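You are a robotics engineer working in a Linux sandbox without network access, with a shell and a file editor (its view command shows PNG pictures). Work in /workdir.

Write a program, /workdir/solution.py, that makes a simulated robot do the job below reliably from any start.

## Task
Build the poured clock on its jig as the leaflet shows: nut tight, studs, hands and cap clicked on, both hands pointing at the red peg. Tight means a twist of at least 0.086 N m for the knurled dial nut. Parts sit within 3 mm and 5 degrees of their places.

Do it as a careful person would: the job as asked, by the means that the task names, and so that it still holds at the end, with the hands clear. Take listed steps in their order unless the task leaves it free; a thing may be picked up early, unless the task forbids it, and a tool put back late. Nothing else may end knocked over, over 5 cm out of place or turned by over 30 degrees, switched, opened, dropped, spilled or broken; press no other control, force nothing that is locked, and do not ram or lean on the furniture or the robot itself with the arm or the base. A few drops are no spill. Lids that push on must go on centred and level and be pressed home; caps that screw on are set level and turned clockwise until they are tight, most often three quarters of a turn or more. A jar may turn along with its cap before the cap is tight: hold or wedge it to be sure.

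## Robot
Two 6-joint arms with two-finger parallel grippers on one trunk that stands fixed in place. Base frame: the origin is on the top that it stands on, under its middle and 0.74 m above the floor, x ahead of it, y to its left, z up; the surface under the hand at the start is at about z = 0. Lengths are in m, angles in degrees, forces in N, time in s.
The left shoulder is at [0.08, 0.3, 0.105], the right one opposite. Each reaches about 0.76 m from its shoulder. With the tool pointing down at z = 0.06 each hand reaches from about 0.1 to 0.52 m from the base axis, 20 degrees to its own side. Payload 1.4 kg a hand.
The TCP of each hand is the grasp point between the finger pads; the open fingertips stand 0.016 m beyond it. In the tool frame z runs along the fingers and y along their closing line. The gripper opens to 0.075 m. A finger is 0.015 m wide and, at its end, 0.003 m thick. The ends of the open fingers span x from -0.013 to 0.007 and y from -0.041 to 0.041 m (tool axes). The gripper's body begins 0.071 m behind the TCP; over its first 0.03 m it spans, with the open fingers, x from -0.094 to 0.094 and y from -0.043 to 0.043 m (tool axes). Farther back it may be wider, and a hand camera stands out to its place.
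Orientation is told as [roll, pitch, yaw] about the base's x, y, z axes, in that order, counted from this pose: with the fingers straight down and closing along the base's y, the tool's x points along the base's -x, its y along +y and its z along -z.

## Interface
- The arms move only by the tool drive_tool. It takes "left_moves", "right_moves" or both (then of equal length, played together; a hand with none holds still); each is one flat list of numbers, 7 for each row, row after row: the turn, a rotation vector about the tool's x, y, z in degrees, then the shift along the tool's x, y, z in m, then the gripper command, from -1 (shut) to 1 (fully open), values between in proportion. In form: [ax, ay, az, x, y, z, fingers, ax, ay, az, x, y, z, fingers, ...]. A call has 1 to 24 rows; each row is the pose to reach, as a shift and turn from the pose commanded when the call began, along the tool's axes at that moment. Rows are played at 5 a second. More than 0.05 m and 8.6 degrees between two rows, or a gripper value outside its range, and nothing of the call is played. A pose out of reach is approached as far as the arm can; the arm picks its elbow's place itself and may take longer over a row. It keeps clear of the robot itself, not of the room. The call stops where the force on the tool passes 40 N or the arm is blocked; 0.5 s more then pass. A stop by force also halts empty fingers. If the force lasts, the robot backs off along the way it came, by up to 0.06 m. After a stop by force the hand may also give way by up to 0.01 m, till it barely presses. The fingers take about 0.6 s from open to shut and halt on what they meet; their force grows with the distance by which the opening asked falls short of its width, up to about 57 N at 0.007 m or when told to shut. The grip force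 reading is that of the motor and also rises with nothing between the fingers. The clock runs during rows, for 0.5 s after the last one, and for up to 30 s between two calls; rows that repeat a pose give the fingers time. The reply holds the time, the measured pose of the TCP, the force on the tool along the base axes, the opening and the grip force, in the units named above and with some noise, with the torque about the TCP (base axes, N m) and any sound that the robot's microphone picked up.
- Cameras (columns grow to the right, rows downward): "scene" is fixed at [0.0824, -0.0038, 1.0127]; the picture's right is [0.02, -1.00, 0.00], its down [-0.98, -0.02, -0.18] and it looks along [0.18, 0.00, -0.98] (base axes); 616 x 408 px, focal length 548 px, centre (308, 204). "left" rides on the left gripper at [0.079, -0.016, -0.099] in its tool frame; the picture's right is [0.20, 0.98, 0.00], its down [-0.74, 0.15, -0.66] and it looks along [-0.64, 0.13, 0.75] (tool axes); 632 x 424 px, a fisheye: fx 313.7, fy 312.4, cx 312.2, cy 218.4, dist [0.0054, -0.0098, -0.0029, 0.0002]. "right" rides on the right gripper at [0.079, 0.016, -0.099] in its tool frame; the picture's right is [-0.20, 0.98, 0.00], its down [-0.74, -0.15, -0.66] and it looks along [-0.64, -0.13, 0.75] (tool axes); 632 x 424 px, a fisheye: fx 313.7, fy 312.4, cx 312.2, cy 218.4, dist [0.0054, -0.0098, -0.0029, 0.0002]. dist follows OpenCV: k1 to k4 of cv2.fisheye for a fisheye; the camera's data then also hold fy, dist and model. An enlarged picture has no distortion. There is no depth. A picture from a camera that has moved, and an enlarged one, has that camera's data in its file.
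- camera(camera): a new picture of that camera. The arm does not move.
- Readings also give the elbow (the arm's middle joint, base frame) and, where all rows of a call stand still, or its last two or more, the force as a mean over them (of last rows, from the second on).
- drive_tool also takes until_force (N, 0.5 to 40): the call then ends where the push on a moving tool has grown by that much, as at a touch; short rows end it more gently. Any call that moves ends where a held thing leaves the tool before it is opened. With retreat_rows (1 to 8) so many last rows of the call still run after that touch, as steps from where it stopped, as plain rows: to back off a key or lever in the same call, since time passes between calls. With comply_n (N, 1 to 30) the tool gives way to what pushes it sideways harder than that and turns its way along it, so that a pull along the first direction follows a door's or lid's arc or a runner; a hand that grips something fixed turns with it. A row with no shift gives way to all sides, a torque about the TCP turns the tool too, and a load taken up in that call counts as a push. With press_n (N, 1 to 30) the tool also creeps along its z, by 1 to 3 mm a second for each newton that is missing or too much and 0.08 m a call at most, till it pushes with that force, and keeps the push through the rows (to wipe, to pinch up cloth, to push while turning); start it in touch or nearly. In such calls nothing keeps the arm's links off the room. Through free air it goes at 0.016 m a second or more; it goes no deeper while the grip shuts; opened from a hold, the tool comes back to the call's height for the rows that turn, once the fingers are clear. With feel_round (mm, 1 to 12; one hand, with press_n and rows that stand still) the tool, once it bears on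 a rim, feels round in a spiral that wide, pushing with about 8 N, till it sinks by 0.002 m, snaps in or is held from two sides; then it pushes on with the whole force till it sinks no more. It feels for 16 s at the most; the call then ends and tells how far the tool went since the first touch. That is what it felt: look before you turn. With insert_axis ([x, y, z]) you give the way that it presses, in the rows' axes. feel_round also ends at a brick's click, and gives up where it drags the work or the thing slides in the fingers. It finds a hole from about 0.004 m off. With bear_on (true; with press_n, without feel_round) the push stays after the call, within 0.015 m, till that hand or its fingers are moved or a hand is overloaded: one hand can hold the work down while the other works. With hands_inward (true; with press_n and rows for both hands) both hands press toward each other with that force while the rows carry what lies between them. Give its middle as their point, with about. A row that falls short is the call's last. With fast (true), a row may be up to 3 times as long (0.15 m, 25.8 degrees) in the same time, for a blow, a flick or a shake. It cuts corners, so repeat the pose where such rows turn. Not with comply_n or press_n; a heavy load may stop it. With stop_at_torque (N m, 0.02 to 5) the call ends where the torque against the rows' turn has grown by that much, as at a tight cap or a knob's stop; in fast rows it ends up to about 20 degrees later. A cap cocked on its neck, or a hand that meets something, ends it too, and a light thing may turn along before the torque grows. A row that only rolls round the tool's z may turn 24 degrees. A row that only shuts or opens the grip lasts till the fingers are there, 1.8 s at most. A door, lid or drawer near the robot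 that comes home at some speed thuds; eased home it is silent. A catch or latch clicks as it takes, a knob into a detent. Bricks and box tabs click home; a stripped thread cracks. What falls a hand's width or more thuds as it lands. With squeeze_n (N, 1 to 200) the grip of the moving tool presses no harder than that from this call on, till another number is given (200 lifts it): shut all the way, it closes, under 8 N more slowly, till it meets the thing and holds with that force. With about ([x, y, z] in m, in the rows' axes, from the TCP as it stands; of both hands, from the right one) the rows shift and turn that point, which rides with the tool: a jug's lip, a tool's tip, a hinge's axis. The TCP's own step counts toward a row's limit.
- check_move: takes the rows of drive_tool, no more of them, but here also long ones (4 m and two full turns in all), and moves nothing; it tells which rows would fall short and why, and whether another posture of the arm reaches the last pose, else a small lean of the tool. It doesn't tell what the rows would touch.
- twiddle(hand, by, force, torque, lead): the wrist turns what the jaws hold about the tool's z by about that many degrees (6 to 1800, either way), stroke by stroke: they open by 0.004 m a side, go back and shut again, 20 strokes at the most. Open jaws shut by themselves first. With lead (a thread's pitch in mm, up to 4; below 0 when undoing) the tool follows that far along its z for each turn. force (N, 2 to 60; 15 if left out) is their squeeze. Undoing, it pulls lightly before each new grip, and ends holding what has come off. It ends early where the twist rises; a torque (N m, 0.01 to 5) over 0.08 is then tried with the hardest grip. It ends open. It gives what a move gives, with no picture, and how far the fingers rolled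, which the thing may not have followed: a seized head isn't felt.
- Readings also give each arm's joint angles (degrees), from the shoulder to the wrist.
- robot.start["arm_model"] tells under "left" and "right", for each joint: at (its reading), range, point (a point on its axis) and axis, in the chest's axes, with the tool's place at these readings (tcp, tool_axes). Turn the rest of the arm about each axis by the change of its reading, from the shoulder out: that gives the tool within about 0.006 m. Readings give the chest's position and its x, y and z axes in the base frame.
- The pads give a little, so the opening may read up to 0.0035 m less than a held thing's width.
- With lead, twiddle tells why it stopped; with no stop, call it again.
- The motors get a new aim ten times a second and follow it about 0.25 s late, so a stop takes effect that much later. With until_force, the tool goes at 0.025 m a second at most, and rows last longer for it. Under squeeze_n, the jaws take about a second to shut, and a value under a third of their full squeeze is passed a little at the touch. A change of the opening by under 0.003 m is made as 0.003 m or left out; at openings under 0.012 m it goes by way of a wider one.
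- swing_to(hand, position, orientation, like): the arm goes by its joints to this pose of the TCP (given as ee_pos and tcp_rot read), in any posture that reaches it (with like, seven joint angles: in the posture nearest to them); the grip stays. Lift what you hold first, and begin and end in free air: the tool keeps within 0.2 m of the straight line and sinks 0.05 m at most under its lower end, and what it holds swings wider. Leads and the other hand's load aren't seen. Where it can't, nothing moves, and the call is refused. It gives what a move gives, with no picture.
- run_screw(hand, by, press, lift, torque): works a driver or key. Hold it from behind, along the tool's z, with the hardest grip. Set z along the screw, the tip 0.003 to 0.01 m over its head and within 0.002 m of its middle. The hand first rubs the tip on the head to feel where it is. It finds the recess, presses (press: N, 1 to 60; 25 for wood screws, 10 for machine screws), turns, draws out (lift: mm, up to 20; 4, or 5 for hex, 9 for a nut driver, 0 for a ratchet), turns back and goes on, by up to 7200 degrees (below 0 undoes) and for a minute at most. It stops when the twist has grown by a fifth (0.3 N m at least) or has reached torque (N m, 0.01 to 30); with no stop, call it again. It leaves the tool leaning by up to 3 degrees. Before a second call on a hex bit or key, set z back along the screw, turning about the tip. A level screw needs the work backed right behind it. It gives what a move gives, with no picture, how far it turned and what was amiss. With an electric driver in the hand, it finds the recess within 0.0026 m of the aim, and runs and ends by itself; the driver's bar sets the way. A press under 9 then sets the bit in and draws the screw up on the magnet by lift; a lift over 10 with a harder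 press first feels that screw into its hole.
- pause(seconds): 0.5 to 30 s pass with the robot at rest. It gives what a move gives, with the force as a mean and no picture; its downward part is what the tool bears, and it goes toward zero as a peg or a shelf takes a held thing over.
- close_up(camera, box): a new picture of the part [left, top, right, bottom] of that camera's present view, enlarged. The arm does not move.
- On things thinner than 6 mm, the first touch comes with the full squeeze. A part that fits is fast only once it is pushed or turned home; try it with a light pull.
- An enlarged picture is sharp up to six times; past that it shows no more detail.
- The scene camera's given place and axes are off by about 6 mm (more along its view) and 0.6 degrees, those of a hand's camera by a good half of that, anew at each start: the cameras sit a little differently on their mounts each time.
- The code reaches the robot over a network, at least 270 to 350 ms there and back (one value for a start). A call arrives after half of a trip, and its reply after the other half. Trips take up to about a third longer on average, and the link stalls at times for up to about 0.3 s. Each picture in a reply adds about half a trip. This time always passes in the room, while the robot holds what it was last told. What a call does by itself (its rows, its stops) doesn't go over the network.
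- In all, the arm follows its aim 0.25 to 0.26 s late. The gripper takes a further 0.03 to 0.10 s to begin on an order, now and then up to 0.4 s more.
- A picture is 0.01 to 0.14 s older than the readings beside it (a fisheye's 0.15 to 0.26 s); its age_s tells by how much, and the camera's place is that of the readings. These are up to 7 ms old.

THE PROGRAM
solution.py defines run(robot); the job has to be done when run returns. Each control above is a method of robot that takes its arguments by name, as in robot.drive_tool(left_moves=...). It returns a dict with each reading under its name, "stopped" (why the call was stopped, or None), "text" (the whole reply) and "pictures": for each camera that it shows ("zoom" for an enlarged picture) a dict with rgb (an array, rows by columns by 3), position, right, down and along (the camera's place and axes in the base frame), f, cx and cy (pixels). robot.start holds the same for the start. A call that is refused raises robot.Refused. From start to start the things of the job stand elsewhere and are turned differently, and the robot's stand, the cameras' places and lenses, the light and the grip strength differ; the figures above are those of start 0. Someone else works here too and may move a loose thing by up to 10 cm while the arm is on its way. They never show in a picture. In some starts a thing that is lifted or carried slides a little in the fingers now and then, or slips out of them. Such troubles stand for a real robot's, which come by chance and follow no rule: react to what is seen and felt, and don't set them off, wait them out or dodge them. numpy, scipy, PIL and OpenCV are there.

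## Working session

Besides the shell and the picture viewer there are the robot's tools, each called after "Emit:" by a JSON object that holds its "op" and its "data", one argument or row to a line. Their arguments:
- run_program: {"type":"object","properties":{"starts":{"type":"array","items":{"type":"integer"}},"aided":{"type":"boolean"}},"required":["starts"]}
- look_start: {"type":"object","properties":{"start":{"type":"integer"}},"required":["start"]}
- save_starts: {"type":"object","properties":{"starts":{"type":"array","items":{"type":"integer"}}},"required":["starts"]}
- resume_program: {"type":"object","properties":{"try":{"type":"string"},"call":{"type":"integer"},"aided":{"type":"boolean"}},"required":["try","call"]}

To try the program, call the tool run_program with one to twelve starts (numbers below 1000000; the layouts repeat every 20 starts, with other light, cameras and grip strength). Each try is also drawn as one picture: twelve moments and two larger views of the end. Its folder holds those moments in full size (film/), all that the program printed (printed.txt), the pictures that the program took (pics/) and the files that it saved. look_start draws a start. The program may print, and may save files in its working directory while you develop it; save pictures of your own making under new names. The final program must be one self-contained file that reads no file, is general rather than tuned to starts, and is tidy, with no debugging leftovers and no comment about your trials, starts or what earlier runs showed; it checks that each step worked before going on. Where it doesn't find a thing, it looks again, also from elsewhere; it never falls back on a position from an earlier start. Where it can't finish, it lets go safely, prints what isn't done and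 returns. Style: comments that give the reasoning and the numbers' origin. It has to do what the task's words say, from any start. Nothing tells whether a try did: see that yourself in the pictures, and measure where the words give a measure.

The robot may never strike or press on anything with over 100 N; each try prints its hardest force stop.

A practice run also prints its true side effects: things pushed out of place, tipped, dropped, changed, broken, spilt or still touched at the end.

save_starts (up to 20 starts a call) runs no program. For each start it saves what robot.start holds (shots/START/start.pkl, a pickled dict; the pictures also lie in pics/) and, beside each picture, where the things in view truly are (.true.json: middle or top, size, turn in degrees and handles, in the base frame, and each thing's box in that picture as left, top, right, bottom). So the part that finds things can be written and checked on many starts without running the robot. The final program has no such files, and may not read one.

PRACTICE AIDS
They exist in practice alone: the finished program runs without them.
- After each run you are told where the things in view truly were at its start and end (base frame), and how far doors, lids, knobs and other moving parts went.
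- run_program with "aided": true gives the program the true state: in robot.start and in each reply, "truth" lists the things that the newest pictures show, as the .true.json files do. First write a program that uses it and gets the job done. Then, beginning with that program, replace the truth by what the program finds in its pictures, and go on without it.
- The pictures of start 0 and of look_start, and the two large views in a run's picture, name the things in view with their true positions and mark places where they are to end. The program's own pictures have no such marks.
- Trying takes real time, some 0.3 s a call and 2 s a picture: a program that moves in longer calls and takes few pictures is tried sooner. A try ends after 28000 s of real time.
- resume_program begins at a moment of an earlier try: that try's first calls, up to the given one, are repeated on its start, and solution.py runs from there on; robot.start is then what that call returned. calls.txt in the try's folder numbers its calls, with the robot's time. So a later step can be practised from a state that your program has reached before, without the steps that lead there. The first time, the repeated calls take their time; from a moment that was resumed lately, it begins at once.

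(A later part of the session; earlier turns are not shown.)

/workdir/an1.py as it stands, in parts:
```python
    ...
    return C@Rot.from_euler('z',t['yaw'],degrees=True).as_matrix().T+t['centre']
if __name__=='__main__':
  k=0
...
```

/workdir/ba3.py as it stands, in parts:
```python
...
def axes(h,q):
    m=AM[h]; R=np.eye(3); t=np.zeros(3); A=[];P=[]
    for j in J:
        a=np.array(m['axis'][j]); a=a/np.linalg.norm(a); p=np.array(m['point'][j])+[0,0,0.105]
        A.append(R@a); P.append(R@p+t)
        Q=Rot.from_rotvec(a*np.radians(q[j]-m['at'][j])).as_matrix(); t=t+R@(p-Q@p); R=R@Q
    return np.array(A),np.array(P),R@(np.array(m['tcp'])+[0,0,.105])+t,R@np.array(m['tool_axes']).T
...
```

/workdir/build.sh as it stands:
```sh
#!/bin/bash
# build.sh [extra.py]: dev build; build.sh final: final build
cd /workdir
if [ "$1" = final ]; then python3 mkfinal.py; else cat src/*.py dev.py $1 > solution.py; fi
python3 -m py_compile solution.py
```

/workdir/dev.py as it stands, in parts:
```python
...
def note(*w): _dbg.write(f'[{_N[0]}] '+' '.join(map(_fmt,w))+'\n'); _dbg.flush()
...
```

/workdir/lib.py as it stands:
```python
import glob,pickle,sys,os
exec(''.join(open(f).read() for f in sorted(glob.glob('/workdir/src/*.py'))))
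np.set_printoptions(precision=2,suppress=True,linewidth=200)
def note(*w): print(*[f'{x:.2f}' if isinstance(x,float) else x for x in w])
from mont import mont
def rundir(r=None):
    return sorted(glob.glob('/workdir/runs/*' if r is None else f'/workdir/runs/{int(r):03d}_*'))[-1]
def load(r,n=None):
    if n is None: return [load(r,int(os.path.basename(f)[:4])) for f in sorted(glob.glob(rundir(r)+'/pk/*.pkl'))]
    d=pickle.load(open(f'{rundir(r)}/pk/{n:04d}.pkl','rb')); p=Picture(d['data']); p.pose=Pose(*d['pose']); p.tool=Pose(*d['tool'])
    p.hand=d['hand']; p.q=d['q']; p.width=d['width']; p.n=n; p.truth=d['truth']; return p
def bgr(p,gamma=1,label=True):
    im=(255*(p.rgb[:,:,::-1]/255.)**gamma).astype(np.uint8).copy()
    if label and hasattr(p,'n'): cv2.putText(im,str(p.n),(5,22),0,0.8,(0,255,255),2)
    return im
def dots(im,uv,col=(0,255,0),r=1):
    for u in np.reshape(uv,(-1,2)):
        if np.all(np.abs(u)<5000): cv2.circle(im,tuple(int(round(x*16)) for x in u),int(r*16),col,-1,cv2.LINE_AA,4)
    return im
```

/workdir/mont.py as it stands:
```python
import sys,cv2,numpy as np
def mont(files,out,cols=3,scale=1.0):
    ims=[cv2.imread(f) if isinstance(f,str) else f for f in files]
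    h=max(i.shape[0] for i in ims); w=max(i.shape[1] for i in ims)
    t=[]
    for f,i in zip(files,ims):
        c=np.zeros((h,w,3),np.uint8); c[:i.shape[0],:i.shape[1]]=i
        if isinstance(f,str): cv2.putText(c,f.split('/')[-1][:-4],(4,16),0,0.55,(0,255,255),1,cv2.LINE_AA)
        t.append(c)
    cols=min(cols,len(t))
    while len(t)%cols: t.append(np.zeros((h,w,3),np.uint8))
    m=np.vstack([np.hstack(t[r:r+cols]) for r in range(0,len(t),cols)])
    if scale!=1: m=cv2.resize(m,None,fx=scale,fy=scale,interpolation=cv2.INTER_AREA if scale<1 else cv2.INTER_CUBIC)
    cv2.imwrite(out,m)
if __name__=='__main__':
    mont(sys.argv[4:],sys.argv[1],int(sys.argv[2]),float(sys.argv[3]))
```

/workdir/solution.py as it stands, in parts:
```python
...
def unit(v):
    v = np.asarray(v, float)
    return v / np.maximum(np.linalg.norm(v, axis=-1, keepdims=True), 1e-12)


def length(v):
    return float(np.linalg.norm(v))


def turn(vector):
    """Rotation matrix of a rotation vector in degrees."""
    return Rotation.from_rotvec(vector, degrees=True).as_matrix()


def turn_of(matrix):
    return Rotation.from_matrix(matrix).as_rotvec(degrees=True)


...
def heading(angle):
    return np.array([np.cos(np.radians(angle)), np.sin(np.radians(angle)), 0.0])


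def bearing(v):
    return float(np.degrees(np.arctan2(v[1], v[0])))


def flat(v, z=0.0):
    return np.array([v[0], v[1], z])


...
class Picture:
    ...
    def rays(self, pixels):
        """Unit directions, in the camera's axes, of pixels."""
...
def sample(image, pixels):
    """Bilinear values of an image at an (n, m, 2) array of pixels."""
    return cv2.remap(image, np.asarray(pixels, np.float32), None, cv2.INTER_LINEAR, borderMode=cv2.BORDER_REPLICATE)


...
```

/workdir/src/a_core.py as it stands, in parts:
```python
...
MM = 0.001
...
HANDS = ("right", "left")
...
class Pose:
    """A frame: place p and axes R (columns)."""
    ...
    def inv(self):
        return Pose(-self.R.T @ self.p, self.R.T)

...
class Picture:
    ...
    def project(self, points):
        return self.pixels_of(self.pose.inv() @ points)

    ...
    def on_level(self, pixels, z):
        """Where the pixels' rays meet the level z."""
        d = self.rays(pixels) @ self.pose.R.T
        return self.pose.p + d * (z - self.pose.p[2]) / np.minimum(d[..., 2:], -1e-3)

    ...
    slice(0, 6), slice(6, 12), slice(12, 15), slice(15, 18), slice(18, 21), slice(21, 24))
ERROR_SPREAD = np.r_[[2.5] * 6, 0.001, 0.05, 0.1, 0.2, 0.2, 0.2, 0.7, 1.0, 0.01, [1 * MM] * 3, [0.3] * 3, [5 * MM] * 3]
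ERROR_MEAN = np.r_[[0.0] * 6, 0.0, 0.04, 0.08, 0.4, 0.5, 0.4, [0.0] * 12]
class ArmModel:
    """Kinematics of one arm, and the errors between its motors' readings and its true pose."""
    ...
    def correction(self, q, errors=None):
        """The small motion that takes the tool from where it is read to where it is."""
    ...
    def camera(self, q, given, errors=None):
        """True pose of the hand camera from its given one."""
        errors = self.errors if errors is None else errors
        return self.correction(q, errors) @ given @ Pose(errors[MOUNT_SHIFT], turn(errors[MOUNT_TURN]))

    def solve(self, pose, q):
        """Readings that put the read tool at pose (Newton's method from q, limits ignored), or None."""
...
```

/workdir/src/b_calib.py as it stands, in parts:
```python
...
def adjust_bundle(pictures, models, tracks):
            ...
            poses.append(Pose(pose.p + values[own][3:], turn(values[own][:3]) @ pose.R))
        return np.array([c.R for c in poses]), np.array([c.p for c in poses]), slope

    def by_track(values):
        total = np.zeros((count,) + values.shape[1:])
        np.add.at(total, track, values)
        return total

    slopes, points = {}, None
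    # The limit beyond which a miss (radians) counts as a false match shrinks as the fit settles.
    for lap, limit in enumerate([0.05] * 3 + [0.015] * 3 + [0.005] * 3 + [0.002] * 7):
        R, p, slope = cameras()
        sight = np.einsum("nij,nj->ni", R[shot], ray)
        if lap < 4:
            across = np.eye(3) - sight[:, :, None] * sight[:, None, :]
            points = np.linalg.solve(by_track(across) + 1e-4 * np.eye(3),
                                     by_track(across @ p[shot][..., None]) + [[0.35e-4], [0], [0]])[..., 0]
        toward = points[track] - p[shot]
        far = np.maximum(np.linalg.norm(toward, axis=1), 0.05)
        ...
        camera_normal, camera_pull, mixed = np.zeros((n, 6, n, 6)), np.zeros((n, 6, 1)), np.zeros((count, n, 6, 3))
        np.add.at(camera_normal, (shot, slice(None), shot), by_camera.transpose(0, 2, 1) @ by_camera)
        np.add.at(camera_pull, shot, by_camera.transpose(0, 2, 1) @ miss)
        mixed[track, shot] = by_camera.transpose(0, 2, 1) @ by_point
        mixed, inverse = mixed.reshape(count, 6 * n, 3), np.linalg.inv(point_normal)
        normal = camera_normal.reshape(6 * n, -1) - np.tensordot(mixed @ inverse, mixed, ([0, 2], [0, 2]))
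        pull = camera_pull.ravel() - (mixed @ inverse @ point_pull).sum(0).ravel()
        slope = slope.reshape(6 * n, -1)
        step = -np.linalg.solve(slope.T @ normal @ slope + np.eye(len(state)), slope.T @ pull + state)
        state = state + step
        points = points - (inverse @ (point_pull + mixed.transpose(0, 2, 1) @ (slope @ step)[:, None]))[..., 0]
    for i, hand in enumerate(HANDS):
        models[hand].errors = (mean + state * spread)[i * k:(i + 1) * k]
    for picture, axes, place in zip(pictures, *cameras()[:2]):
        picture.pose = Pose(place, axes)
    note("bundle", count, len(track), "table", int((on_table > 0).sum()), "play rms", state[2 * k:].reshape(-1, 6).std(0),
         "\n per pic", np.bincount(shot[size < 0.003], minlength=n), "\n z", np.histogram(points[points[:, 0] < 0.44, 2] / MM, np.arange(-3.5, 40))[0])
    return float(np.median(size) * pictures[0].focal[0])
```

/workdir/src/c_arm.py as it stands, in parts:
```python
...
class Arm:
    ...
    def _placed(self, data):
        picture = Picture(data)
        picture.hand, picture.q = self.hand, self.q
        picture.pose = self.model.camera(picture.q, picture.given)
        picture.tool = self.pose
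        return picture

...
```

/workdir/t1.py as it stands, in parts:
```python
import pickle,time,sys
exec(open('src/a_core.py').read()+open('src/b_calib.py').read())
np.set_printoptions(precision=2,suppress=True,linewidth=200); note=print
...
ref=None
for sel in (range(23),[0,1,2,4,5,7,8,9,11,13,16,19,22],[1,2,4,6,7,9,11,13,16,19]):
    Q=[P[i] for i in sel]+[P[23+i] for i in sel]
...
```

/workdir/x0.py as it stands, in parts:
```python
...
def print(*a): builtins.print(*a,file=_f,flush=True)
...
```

```bash
cd /workdir; python3 - <<'E'
import re
s=open('src/a_core.py').read()
s=s.replace("0.7, 1.0, 0.01, [1 * MM] * 3,","1.0, 1.0, 0.01, [15 * MM] * 3,")
open('src/a_core.py','w').write(s)
s=open('src/b_calib.py').read()
s=s.replace("""    def by_track(values):""","""    def home_miss(state):
        \"\"\"The readings are good to some millimetres at the start pose; that ties the fit to the base frame.\"\"\"
        errors = (mean + state * spread)[:2 * k].reshape(2, k)
        return np.ravel([models[hand].correction(models[hand].home, own) @ models[hand].tool.p - models[hand].tool.p
                         for hand, own in zip(HANDS, errors)]) / (4 * MM)

    def by_track(values):""")
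s=s.replace("""    slopes, points = {}, None
""","""    slopes, points = {}, None
    home_slope = np.array([home_miss(d) - home_miss(state) for d in 0.01 * np.eye(len(state))]).T / 0.01
""")
s=s.replace("""        step = -np.linalg.solve(slope.T @ normal @ slope + np.eye(len(state)), slope.T @ pull + state)
""","""        step = -np.linalg.solve(slope.T @ normal @ slope + home_slope.T @ home_slope + np.eye(len(state)),
                                slope.T @ pull + home_slope.T @ home_miss(state) + state)
""")
open('src/b_calib.py','w').write(s)
E
sed -i 's/for sel in (range(23),\[0,1,2,4,5,7,8,9,11,13,16,19,22\],/for sel in (range(23),/' t1.py; python3 t1.py | grep -v '^ ' ; python3 - <<'E'
from lib import *
E=pickle.load(open('err6.pkl','rb')); S=pickle.load(open('shots/6/start.pkl','rb'))
chest=Pose(S['chest position'],np.transpose(S['chest axes'])); M={h:ArmModel(S['arm_model'][h],chest) for h in HANDS}
def ld(n):
    p=load(7,n); m=M[p.hand]; old=p.tool.inv()@p.pose; m.errors=E[p.hand]; p.pose=m.camera(p.q,p.given); return p
print(ld(2).on_level([449,389],.02)*1000, ld(38).on_level([449,956-632],.036)*1000, ld(41).on_level([1131-632,873-632],.036)*1000)
# inner tip corners
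obs=[(45,(1572-1264,925-632),1),(46,(360,1553-1264),-1),(48,(1174-632,1515-1264),1),(48,(771-632,1587-1264),-1),(50,(1597-1264,1547-1264),0)]
def res(x):
    o=[]
    for n,uv,s in obs:
        p=load(7,n); o+=list(p.project(p.tool@(np.array([x[0],x[1]+s*(p.width*500+x[3]),x[2]])/1000))-uv)
    return o
f=least_squares(res,[7,0,16,0]); print(f.x,f.fun,[load(7,n).width for n in(45,48,50)])
E
```

```text
86.89843487739563
bundle 3478 20707 table 660 play rms [0.7  0.79 0.93 0.8  0.82 0.66] 
0.18409361770618934 89.11104536056519
right [ 0.59 -0.24  0.11 -2.62  1.44  0.39] sag [ 0.    0.03 -0.02  0.4   0.77  0.4 ] base [-0.03 -0.34  0.  ] [-10.54  -0.26   0.46] mount [-0.05  0.18  0.1 ] [ 4.96 -1.64 -7.89]
left [-0.1   0.72  0.37  0.58  0.4  -0.59] sag [0.   0.03 0.06 0.42 0.7  0.4 ] base [ 0.06 -1.25  0.  ] [ 6.3  -1.56 -0.22] mount [-0.02 -0.19 -0.19] [ 5.28  0.34 -2.57]
[ 0.    0.    0.01  0.    0.   -0.  ] [0.05 0.05 0.13 0.36 0.35 0.24] [ 0.  0. -0. -0. -0. -0.] [0.05 0.06 0.15 0.44 0.47 0.15]
23.656641483306885
bundle 1326 5625 table 218 play rms [0.58 0.63 1.   0.63 0.59 0.46] 
0.1564752551486638 24.319964170455933
right [ 0.64 -0.04 -0.5  -2.44  1.47  0.36] sag [0.   0.04 0.04 0.44 0.62 0.4 ] base [ 0.11 -0.39  0.  ] [-10.67  -0.71   0.17] mount [-0.09  0.18  0.1 ] [ 4.94 -1.82 -7.93]
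left [-0.14  0.69  0.    0.62  0.5  -0.54] sag [0.   0.04 0.12 0.52 0.56 0.4 ] base [-0.04 -1.27  0.  ] [ 5.72 -1.66  0.14] mount [-0.04 -0.18 -0.2 ] [ 5.27  0.15 -2.41]
[ 0.06 -0.01  0.09  0.2  -0.37  0.24] [0.07 0.05 0.13 0.44 0.42 0.31] [ 0.   -0.04  0.1  -0.32  0.17  0.35] [0.05 0.07 0.15 0.46 0.46 0.22]
[ 307.56 -251.88   20.  ] [308.53 228.15  36.  ] [368.16 219.04  36.  ]
[ 4.65  0.83 15.39 -0.03] [ 0.65 -0.9   0.65 -1.73 -0.98  0.68 -1.38 -1.28  0.95  2.96] [0.075, 0.0302, 0.0]
```

```bash
cd /workdir
cat > src/d_fit.py <<'E'


# ---------------------------------------------------------------- fitting outlines to pictures

class Shape:
    """A part's edges in its own frame, given in mm.

    rounds: upright cylinders (x, y, radius, bottom, top); blocks: convex prisms (corners anticlockwise, bottom, top);
    rings: circles (x, y, radius, z) such as the mouths of holes; lines: open polylines.
    """

    def __init__(self, rounds=(), blocks=(), rings=(), lines=(), spacing=1.0):
        self.rounds = np.reshape(np.array(rounds, float), (-1, 5)) * MM
        self.blocks = [(np.array(corners) * MM, low * MM, high * MM) for corners, low, high in blocks]
        self.spacing = spacing * MM
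        rings = [np.array(ring) * MM for ring in rings]
        lines = [np.array(points) * MM for points in lines]
        for x, y, radius, low, high in self.rounds:
            rings += [(x, y, radius, low), (x, y, radius, high)]
        for corners, low, high in self.blocks:
            lines += [np.array([(*c, z) for c in [*corners, corners[0]]]) for z in (low, high)]
            lines += [np.array([(*c, low), (*c, high)]) for c in corners]
        pieces = [self._along(a, b) for points in lines for a, b in zip(points, points[1:])]
        for x, y, radius, z in rings:
            a = np.linspace(0, 2 * np.pi, max(int(2 * np.pi * radius / self.spacing), 8), endpoint=False)
            pieces.append(np.c_[x + radius * np.cos(a), y + radius * np.sin(a), z + 0 * a, -np.sin(a), np.cos(a), 0 * a])
        self.fixed = np.vstack(pieces)

    def _along(self, a, b):
        count = max(int(round(length(np.subtract(b, a)) / self.spacing)), 1)
        points = a + np.outer((np.arange(count) + 0.5) / count, np.subtract(b, a))
        return np.c_[points, np.tile(unit(np.subtract(b, a)), (count, 1))]

    def contains(self, points, skin=0.05 * MM):
        inside = np.zeros(points.shape[:-1], bool)
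        x, y, z = np.moveaxis(points, -1, 0)
        for cx, cy, radius, low, high in self.rounds:
            inside |= ((x - cx) ** 2 + (y - cy) ** 2 < (radius - skin) ** 2) & (z > low + skin) & (z < high - skin)
        for corners, low, high in self.blocks:
            within = (z > low + skin) & (z < high - skin)
            for a, b in zip(corners, np.roll(corners, -1, 0)):
                along = unit(b - a)
                within &= along[0] * (y - a[1]) - along[1] * (x - a[0]) > skin
            inside |= within
        return inside

    def edges(self, eye):
        """Points and directions of the edges that show from eye (own frame)."""
        pieces = [self.fixed]
        for x, y, radius, low, high in self.rounds:
            toward = eye[:2] - (x, y)
            if length(toward) > 1.5 * radius:
                for sign in (-1, 1):
                    side = (x, y, 0) + radius * heading(bearing(toward) + sign * np.degrees(np.arccos(radius / length(toward))))
                    pieces.append(self._along(flat(side, low), flat(side, high)))
        edges = np.vstack(pieces)
        edges = edges[~self.contains(sight_lines(edges[:, :3], eye)).any(1)]
        return edges[:, :3], edges[:, 3:]


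def sight_lines(points, eye):
    """Points along the way from each point to the eye, dense near the start."""
    return points[:, None] + unit(eye - points)[:, None] * np.geomspace(0.3 * MM, 0.11, 40)[:, None]


# The fingers in the tool frame, measured in close-ups. The edge on the camera's side is straight, the tip is
# 10.5 mm wide, and the far edge ramps away at 39 degrees; they thicken from 2.5 mm at the tip.
TIP_Z, TIP_NEAR, TIP_FAR = 16 * MM, 5 * MM, -5.5 * MM


def in_fingers(points, opening, margin=0.0):
    """Which points (tool frame) lie in a finger, or in the gripper's body, grown by a margin."""
    x, y, z = np.moveaxis(points, -1, 0)
    up = TIP_Z - z
    across = np.abs(y) - opening / 2
    thickness = 2.5 * MM + 0.17 * up + 0.15 * np.maximum(up - 0.025, 0)
    finger = ((up > -margin) & (x < TIP_NEAR + margin) & (x > TIP_FAR - 0.8 * np.maximum(up, 0) - margin)
              & (across > -margin) & (across < thickness + margin))
    return finger | ((z < margin - 0.071) & (x < 0.012 + margin) & (x > -0.094) & (np.abs(y) < 0.043 + margin))


class Edges:
    """A picture prepared for outline fitting."""

    def __init__(self, picture):
        self.picture = picture
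        self.image = cv2.GaussianBlur(np.sqrt(picture.rgb.astype(np.float32) + 8), (0, 0), 1.2)
        gx, gy = (cv2.Sobel(self.image, cv2.CV_32F, dx, 1 - dx, scale=0.125) for dx in (1, 0))
        xx, yy, xy = (gx * gx).sum(2), (gy * gy).sum(2), (gx * gy).sum(2)
        # The slope that counts as half an edge: well over the grain, which the flattest quarter of the picture shows.
        self.floor = max(4 * np.sqrt(np.percentile(xx + yy, 25)), 0.04)
        # Edge direction as a doubled angle, so that clutter averages out to nothing.
        self.field = np.dstack([xx - yy, 2 * xy]) / (xx + yy + self.floor ** 2)[..., None]
        self.blurred = {}

    def outline(self, shape, pose, hidden_by=()):
        """The shape's visible edge points in the base frame, their pixels and the edges' normals there."""
        picture = self.picture
        points, directions = shape.edges(pose.inv() @ picture.pose.p)
        points, directions = pose @ points, directions @ pose.R.T
        pixels = picture.project(points)
        along = picture.project(points + 0.1 * MM * directions) - pixels
        keep = picture.inside(pixels, 4)
        lines = sight_lines(points, picture.pose.p)
        if shape is not FINGER:
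            keep &= ~in_fingers(picture.tool.inv() @ lines, picture.opening, 0.5 * MM).any(1)
        for other, where in hidden_by:
            keep &= ~other.contains(where.inv() @ lines, -0.4 * MM).any(1)
        return points[keep], pixels[keep], unit(along[keep])[:, ::-1] * [1, -1]

    def scores(self, pixels, normals, shifts, blur):
        """How well the outline lies along edges (0 for chance, near 1 for all of it) at each pixel shift."""
        if blur not in self.blurred:
            self.blurred[blur] = cv2.GaussianBlur(self.field, (0, 0), blur)
        doubled = np.c_[normals[:, 0] ** 2 - normals[:, 1] ** 2, 2 * normals[:, 0] * normals[:, 1]]
        found = sample(self.blurred[blur], shifts[:, None] + pixels)
        return np.einsum("snc,nc->s", found, doubled) / max(len(pixels), 1)

    def offsets(self, pixels, normals, reach):
        """Pixels along each normal to the best edge near by, and how distinct that edge is (0 to 1)."""
        steps = np.arange(-reach - 1.5, reach + 2, 0.5)
        profile = sample(self.image, pixels[:, None] + normals[:, None] * steps[:, None])
        slope = np.linalg.norm(profile[:, 2:] - profile[:, :-2], axis=2)
        peaks = np.zeros_like(slope[:, 1:-1])
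        middle = slope[:, 1:-1]
        is_peak = (middle >= slope[:, :-2]) & (middle >= slope[:, 2:])
        peaks[is_peak] = np.sqrt(middle[is_peak])
        best = np.argmax(peaks * np.exp(-0.7 * (steps[2:-2] / reach) ** 2), 1)
        rows = np.arange(len(best))
        before, top, after = (slope[rows, best + i] for i in range(3))
        refined = 0.25 * (before - after) / np.minimum(before - 2 * top + after, -1e-6)
        return steps[2:-2][best] + np.clip(refined, -0.25, 0.25), is_peak[rows, best] * top ** 2 / (top ** 2 + self.floor ** 2)


def nudged(pose, change):
    """A pose turned about its own origin (degrees) and shifted (mm), both along the base axes."""
    return Pose(pose.p + change[3:] * MM, turn(change[:3]) @ pose.R)


def search(edges, shape, poses, reach, hidden_by=()):
    """Try each pose shifted level by up to reach; returns (score, pose) of each, best first."""
    picture, found = edges.picture, []
    for pose in poses:
        _, pixels, normals = edges.outline(shape, pose, hidden_by)
        if len(pixels) < 12:
            continue
        thinned = slice(None, None, max(len(pixels) // 120, 1))
        middle = picture.project(pose.p)
        radius = reach * picture.focal[0] / length(pose.p - picture.pose.p)
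        step = max(int(round(radius / 22)), 2)
        grid = np.arange(-(radius // step), radius // step + 1) * step
        shifts = np.stack(np.meshgrid(grid, grid), -1).reshape(-1, 2)
        shifts = shifts[np.linalg.norm(shifts, axis=1) <= radius]
        scores = edges.scores(pixels[thinned], normals[thinned], shifts, step * 0.8)
        found.append((float(scores.max()), Pose(picture.on_level(middle + shifts[scores.argmax()], pose.p[2]), pose.R)))
    return sorted(found, key=lambda entry: -entry[0])


def refine(views, shape, pose, spread, hidden_by=(), reaches=(9, 6, 4, 3, 2.5), frame=np.eye(3)):
    """Least squares of a shape's pose on the edges of one or more pictures; returns (score, pose).

    spread: how far the pose may be off, in degrees about and mm along the axes of frame.
    """
    basis = np.vstack([np.c_[frame, 0 * frame], np.c_[0 * frame, frame]]) * np.array(spread, float)
    first, state = pose, np.zeros(6)
    for reach in reaches:
        rows = []
        for edges in views:
            points, pixels, normals = edges.outline(shape, pose, hidden_by)
            if len(points) < 6:
                continue
            offsets, weights = edges.offsets(pixels, normals, reach)
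            motions = [np.radians(np.cross(b[:3], points - pose.p)) + b[3:] * MM for b in basis.T]
            slope = [100 * np.sum((edges.picture.project(points + 0.01 * m) - pixels) * normals, 1) for m in motions]
            rows.append(np.c_[np.transpose(slope), offsets, weights])
        if not rows:
            return 0.0, pose
        rows, step = np.vstack(rows), np.zeros(6)
        slope, offsets, weights = rows[:, :6], rows[:, 6], rows[:, 7]
        for _ in range(6):
            # Neighbouring points err together, so each counts as if good to 2 pixels only.
            trust = weights / (1 + ((offsets - slope @ step) / (0.3 * reach)) ** 2) ** 2 / 2.0 ** 2
            step = np.linalg.solve(slope.T * trust @ slope + np.eye(6), slope.T * trust @ offsets - state)
        state += step
        pose = nudged(first, basis @ state)
    outlines = [(edges, *edges.outline(shape, pose, hidden_by)[1:]) for edges in views]
    total = sum(len(pixels) * edges.scores(pixels, normals, np.zeros((1, 2)), 0.7)[0]
                for edges, pixels, normals in outlines if len(pixels))
    return float(total / max(sum(len(pixels) for _, pixels, _ in outlines), 12)), pose
E
sed -i 's/picture.tool = self.pose/picture.tool, picture.opening = self.pose, self.width/' src/c_arm.py
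sed -i "s/p.width=d\['width'\];/p.width=p.opening=d['width'];/" lib.py
cat >> lib.py <<'E'
def overlay(p,items,gamma=1,im=None):
    im=bgr(p,gamma) if im is None else im; e=Edges(p)
    for it in items: dots(im,e.outline(*it)[1])
    return im
E
cat > t2.py <<'E'
from lib import *
FINGER=None
E=pickle.load(open('err6.pkl','rb')); S=pickle.load(open('shots/6/start.pkl','rb'))
chest=Pose(S['chest position'],np.transpose(S['chest axes'])); M={h:ArmModel(S['arm_model'][h],chest) for h in HANDS}
def ld(n):
    p=load(7,n); m=M[p.hand]; rel=p.pose.inv()@p.tool; m.errors=E[p.hand]; p.pose=m.camera(p.q,p.given); p.tool=p.pose@rel; return p
def dims(make,x0,views,pose,spread,sig=1.5):
    """joint fit of dimension dict and pose"""
    x=dict(x0); keys=list(x)
    for reach in (10,8,6,4,3,2.5,2.5):
        sh=make(**x); sc,pose=refine(views,sh,pose,spread,reaches=(reach,))
        rows=[]
        for e in views:
            pts,pix,nor=e.outline(sh,pose); off,w=e.offsets(pix,nor,reach); J=[]
            for k in keys:
                s2=make(**{**x,k:x[k]+0.02}); p2=pose@s2.edges(pose.inv()@e.picture.pose.p)[0]
                d=np.linalg.norm(pts[:,None]-p2[None],axis=2); j=d.argmin(1); ok=d.min(1)<0.1e-3
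                J.append(ok*np.sum((e.picture.project(p2[j])-pix)*nor,1)/0.02)
            for b in np.diag(spread):
                m=np.radians(np.cross(b[:3],pts-pose.p))+b[3:]*MM; J.append(100*np.sum((e.picture.project(pts+0.01*m)-pix)*nor,1))
            rows.append(np.c_[np.transpose(J),off,w])
        rows=np.vstack(rows); J,off,w=rows[:,:-2],rows[:,-2],rows[:,-1]; st=np.zeros(J.shape[1])
        for _ in range(6):
            t=w/(1+((off-J@st)/(0.3*reach))**2)**2/4; st=np.linalg.solve(J.T*t@J+np.diag([1/sig**2]*len(keys)+[1]*6),J.T*t@off)
        for k,s in zip(keys,st): x[k]+=s
        pose=nudged(pose,st[len(keys):]*spread)
    print({k:round(float(v),2) for k,v in x.items()},pose.p*1000,turn_of(pose.R),round(sc,2))
    return make(**x),pose
def rect(x0,x1,y0,y1): return [(x0,y0),(x1,y0),(x1,y1),(x0,y1)]
if __name__=='__main__':
  ims=[]
  def do(ns,make,x0,p,yaw=0,spread=(0,0,0,3,3,0),reach=.004):
    V=[Edges(ld(n)) for n in ns]; pose=Pose(np.array(p)*MM,turn([0,0,yaw]))
    pose=search(V[0],make(**x0),[pose],reach)[0][1]
    sh,pose=dims(make,x0,V,pose,np.array(spread,float))
    for v in V: ims.append(overlay(v.picture,[(sh,pose)],.8))
  do([8],lambda r,h:Shape([(0,0,r,0,h)]),dict(r=7,h=8),(247,-200,18))
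  do([11],lambda r,h:Shape([(0,0,r,0,h)]),dict(r=6,h=9),(291,-302,9))
  do([20,23],lambda a,h,z1,z2,z3,z4,r2,r3:Shape([(0,0,4,h,z1),(0,0,r2,z1,z2),(0,0,r3,z2,z3),(0,0,1,z3,z4)],[(rect(-a,a,-a,a),0,h)]),dict(a=28,h=15.5,z1=33.8,z2=41.2,z3=48.4,z4=54.5,r2=2.8,r3=1.9),(369,-418,0),-15,(0,0,2,3,3,0))
  def jig(a,b,h,o,i,g,zn,px,py,pr,pz,gx,gz):
    bl=[(rect(-a,a,-b,b),0,h)]
    for s in(1,-1):
        bl.append((rect(-o,o,*sorted((s*i,s*o))),h,zn))
        for t in(1,-1): bl.append((rect(*sorted((t*i,t*o)),*sorted((s*g,s*i))),h,zn))
    return Shape([(s*px,t*py,pr,h,pz) for s in(1,-1) for t in(1,-1)]+[(gx,0,2.8,h,gz)],bl,spacing=2)
  do([26,29,32],jig,dict(a=90,b=75,h=16,o=32.8,i=29.2,g=14,zn=24,px=50,py=50,pr=8,pz=36,gx=79,gz=42),(312,-3,0),0,(0,0,2,3,3,0))
  def hand(tip,w0,wx,w1,z0,z1,hole): return Shape([(0,0,7.5,0,8)],[([(6.5,-w0),(wx,-w1),(tip,0),(wx,w1),(6.5,w0)],z0,z1)],[(0,0,hole,8)])
  do([14],hand,dict(tip=44,w0=3.2,wx=31,w1=5.5,z0=3.5,z1=5,hole=2.9),(372,-253,16),0,(0,0,2,3,3,0))
  do([17],hand,dict(tip=66,w0=2.8,wx=45,w1=4,z0=3.5,z1=5,hole=2),(348,-308,16),0,(0,0,2,3,3,0))
  mont(ims,'v/a.png',3,0.9)
  for n,s,uvs in [(45,1,[(1583-1264,1048-632),(1617-1264,1260-632)]),(46,-1,[(412,1655-1264),(438,1890-1264)])]:
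    p=load(7,n); c=p.tool.inv()@p.pose
    for uv in uvs: d=c.R@p.rays(np.array(uv,float)); print('inner',(c.p+d*(s*.0375+.00083-c.p[1])/d[1])*1000)
  for n,s,uvs in [(45,1,[(1597-1264,912-632),(1614-1264,920-632),(1700-1264,1035-632),(1780-1264,1142-632)]),(46,-1,[(338,1549-1264),(323,1558-1264),(250,1680-1264),(175,1797-1264)])]:
    p=load(7,n); c=p.tool.inv()@p.pose
    for uv in uvs: d=c.R@p.rays(np.array(uv,float)); print('outer',(c.p+d*(.00465-c.p[0])/d[0])*1000-[0,s*37.5+.83,0])
E
echo 'FINGER=None' > src/e_parts.py; time python3 t2.py
```

```text
{'r': 6.95, 'h': 7.61} [ 247.28 -200.19   18.  ] [0. 0. 0.] 0.97
{'r': 6.07, 'h': 8.02} [ 292.   -301.09    9.  ] [0. 0. 0.] 0.96
{'a': 27.85, 'h': 14.96, 'z1': 33.31, 'z2': 40.82, 'z3': 48.71, 'z4': 53.89, 'r2': 2.75, 'r3': 1.83} [ 371.82 -418.37    0.  ] [  0.    0.  -15.4] 0.61
{'a': 90.69, 'b': 75.62, 'h': 15.16, 'o': 33.12, 'i': 29.34, 'g': 14.2, 'zn': 23.83, 'px': 50.62, 'py': 50.61, 'pr': 7.8, 'pz': 36.16, 'gx': 80.52, 'gz': 40.42} [313.17  -2.31   0.  ] [0.   0.   0.15] 0.78
{'tip': 44.32, 'w0': 2.97, 'wx': 31.08, 'w1': 5.35, 'z0': 3.56, 'z1': 5.21, 'hole': 2.87} [ 372.79 -254.5    16.  ] [0.   0.   0.26] 0.6
{'tip': 66.87, 'w0': 2.93, 'wx': 47.06, 'w1': 3.91, 'z0': 1.56, 'z1': 3.27, 'hole': 1.72} [ 348.17 -308.19   16.  ] [0.   0.   0.16] 0.77
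inner [-5.58 38.33 14.88]
inner [-16.99  38.33   4.6 ]
inner [ -5.84 -36.67  15.43]
inner [-18.49 -36.67   1.73]
outer [ 4.65  1.79 16.34]
outer [ 4.65  2.7  15.01]
outer [4.65 5.42 0.63]
outer [  4.65   7.59 -10.79]
outer [ 4.65 -1.98 16.21]
outer [ 4.65 -2.98 15.35]
outer [ 4.65 -5.12  1.71]
outer [ 4.65 -7.31 -9.68]
real	0m10.452s
user	0m10.388s
sys	0m0.243s
```

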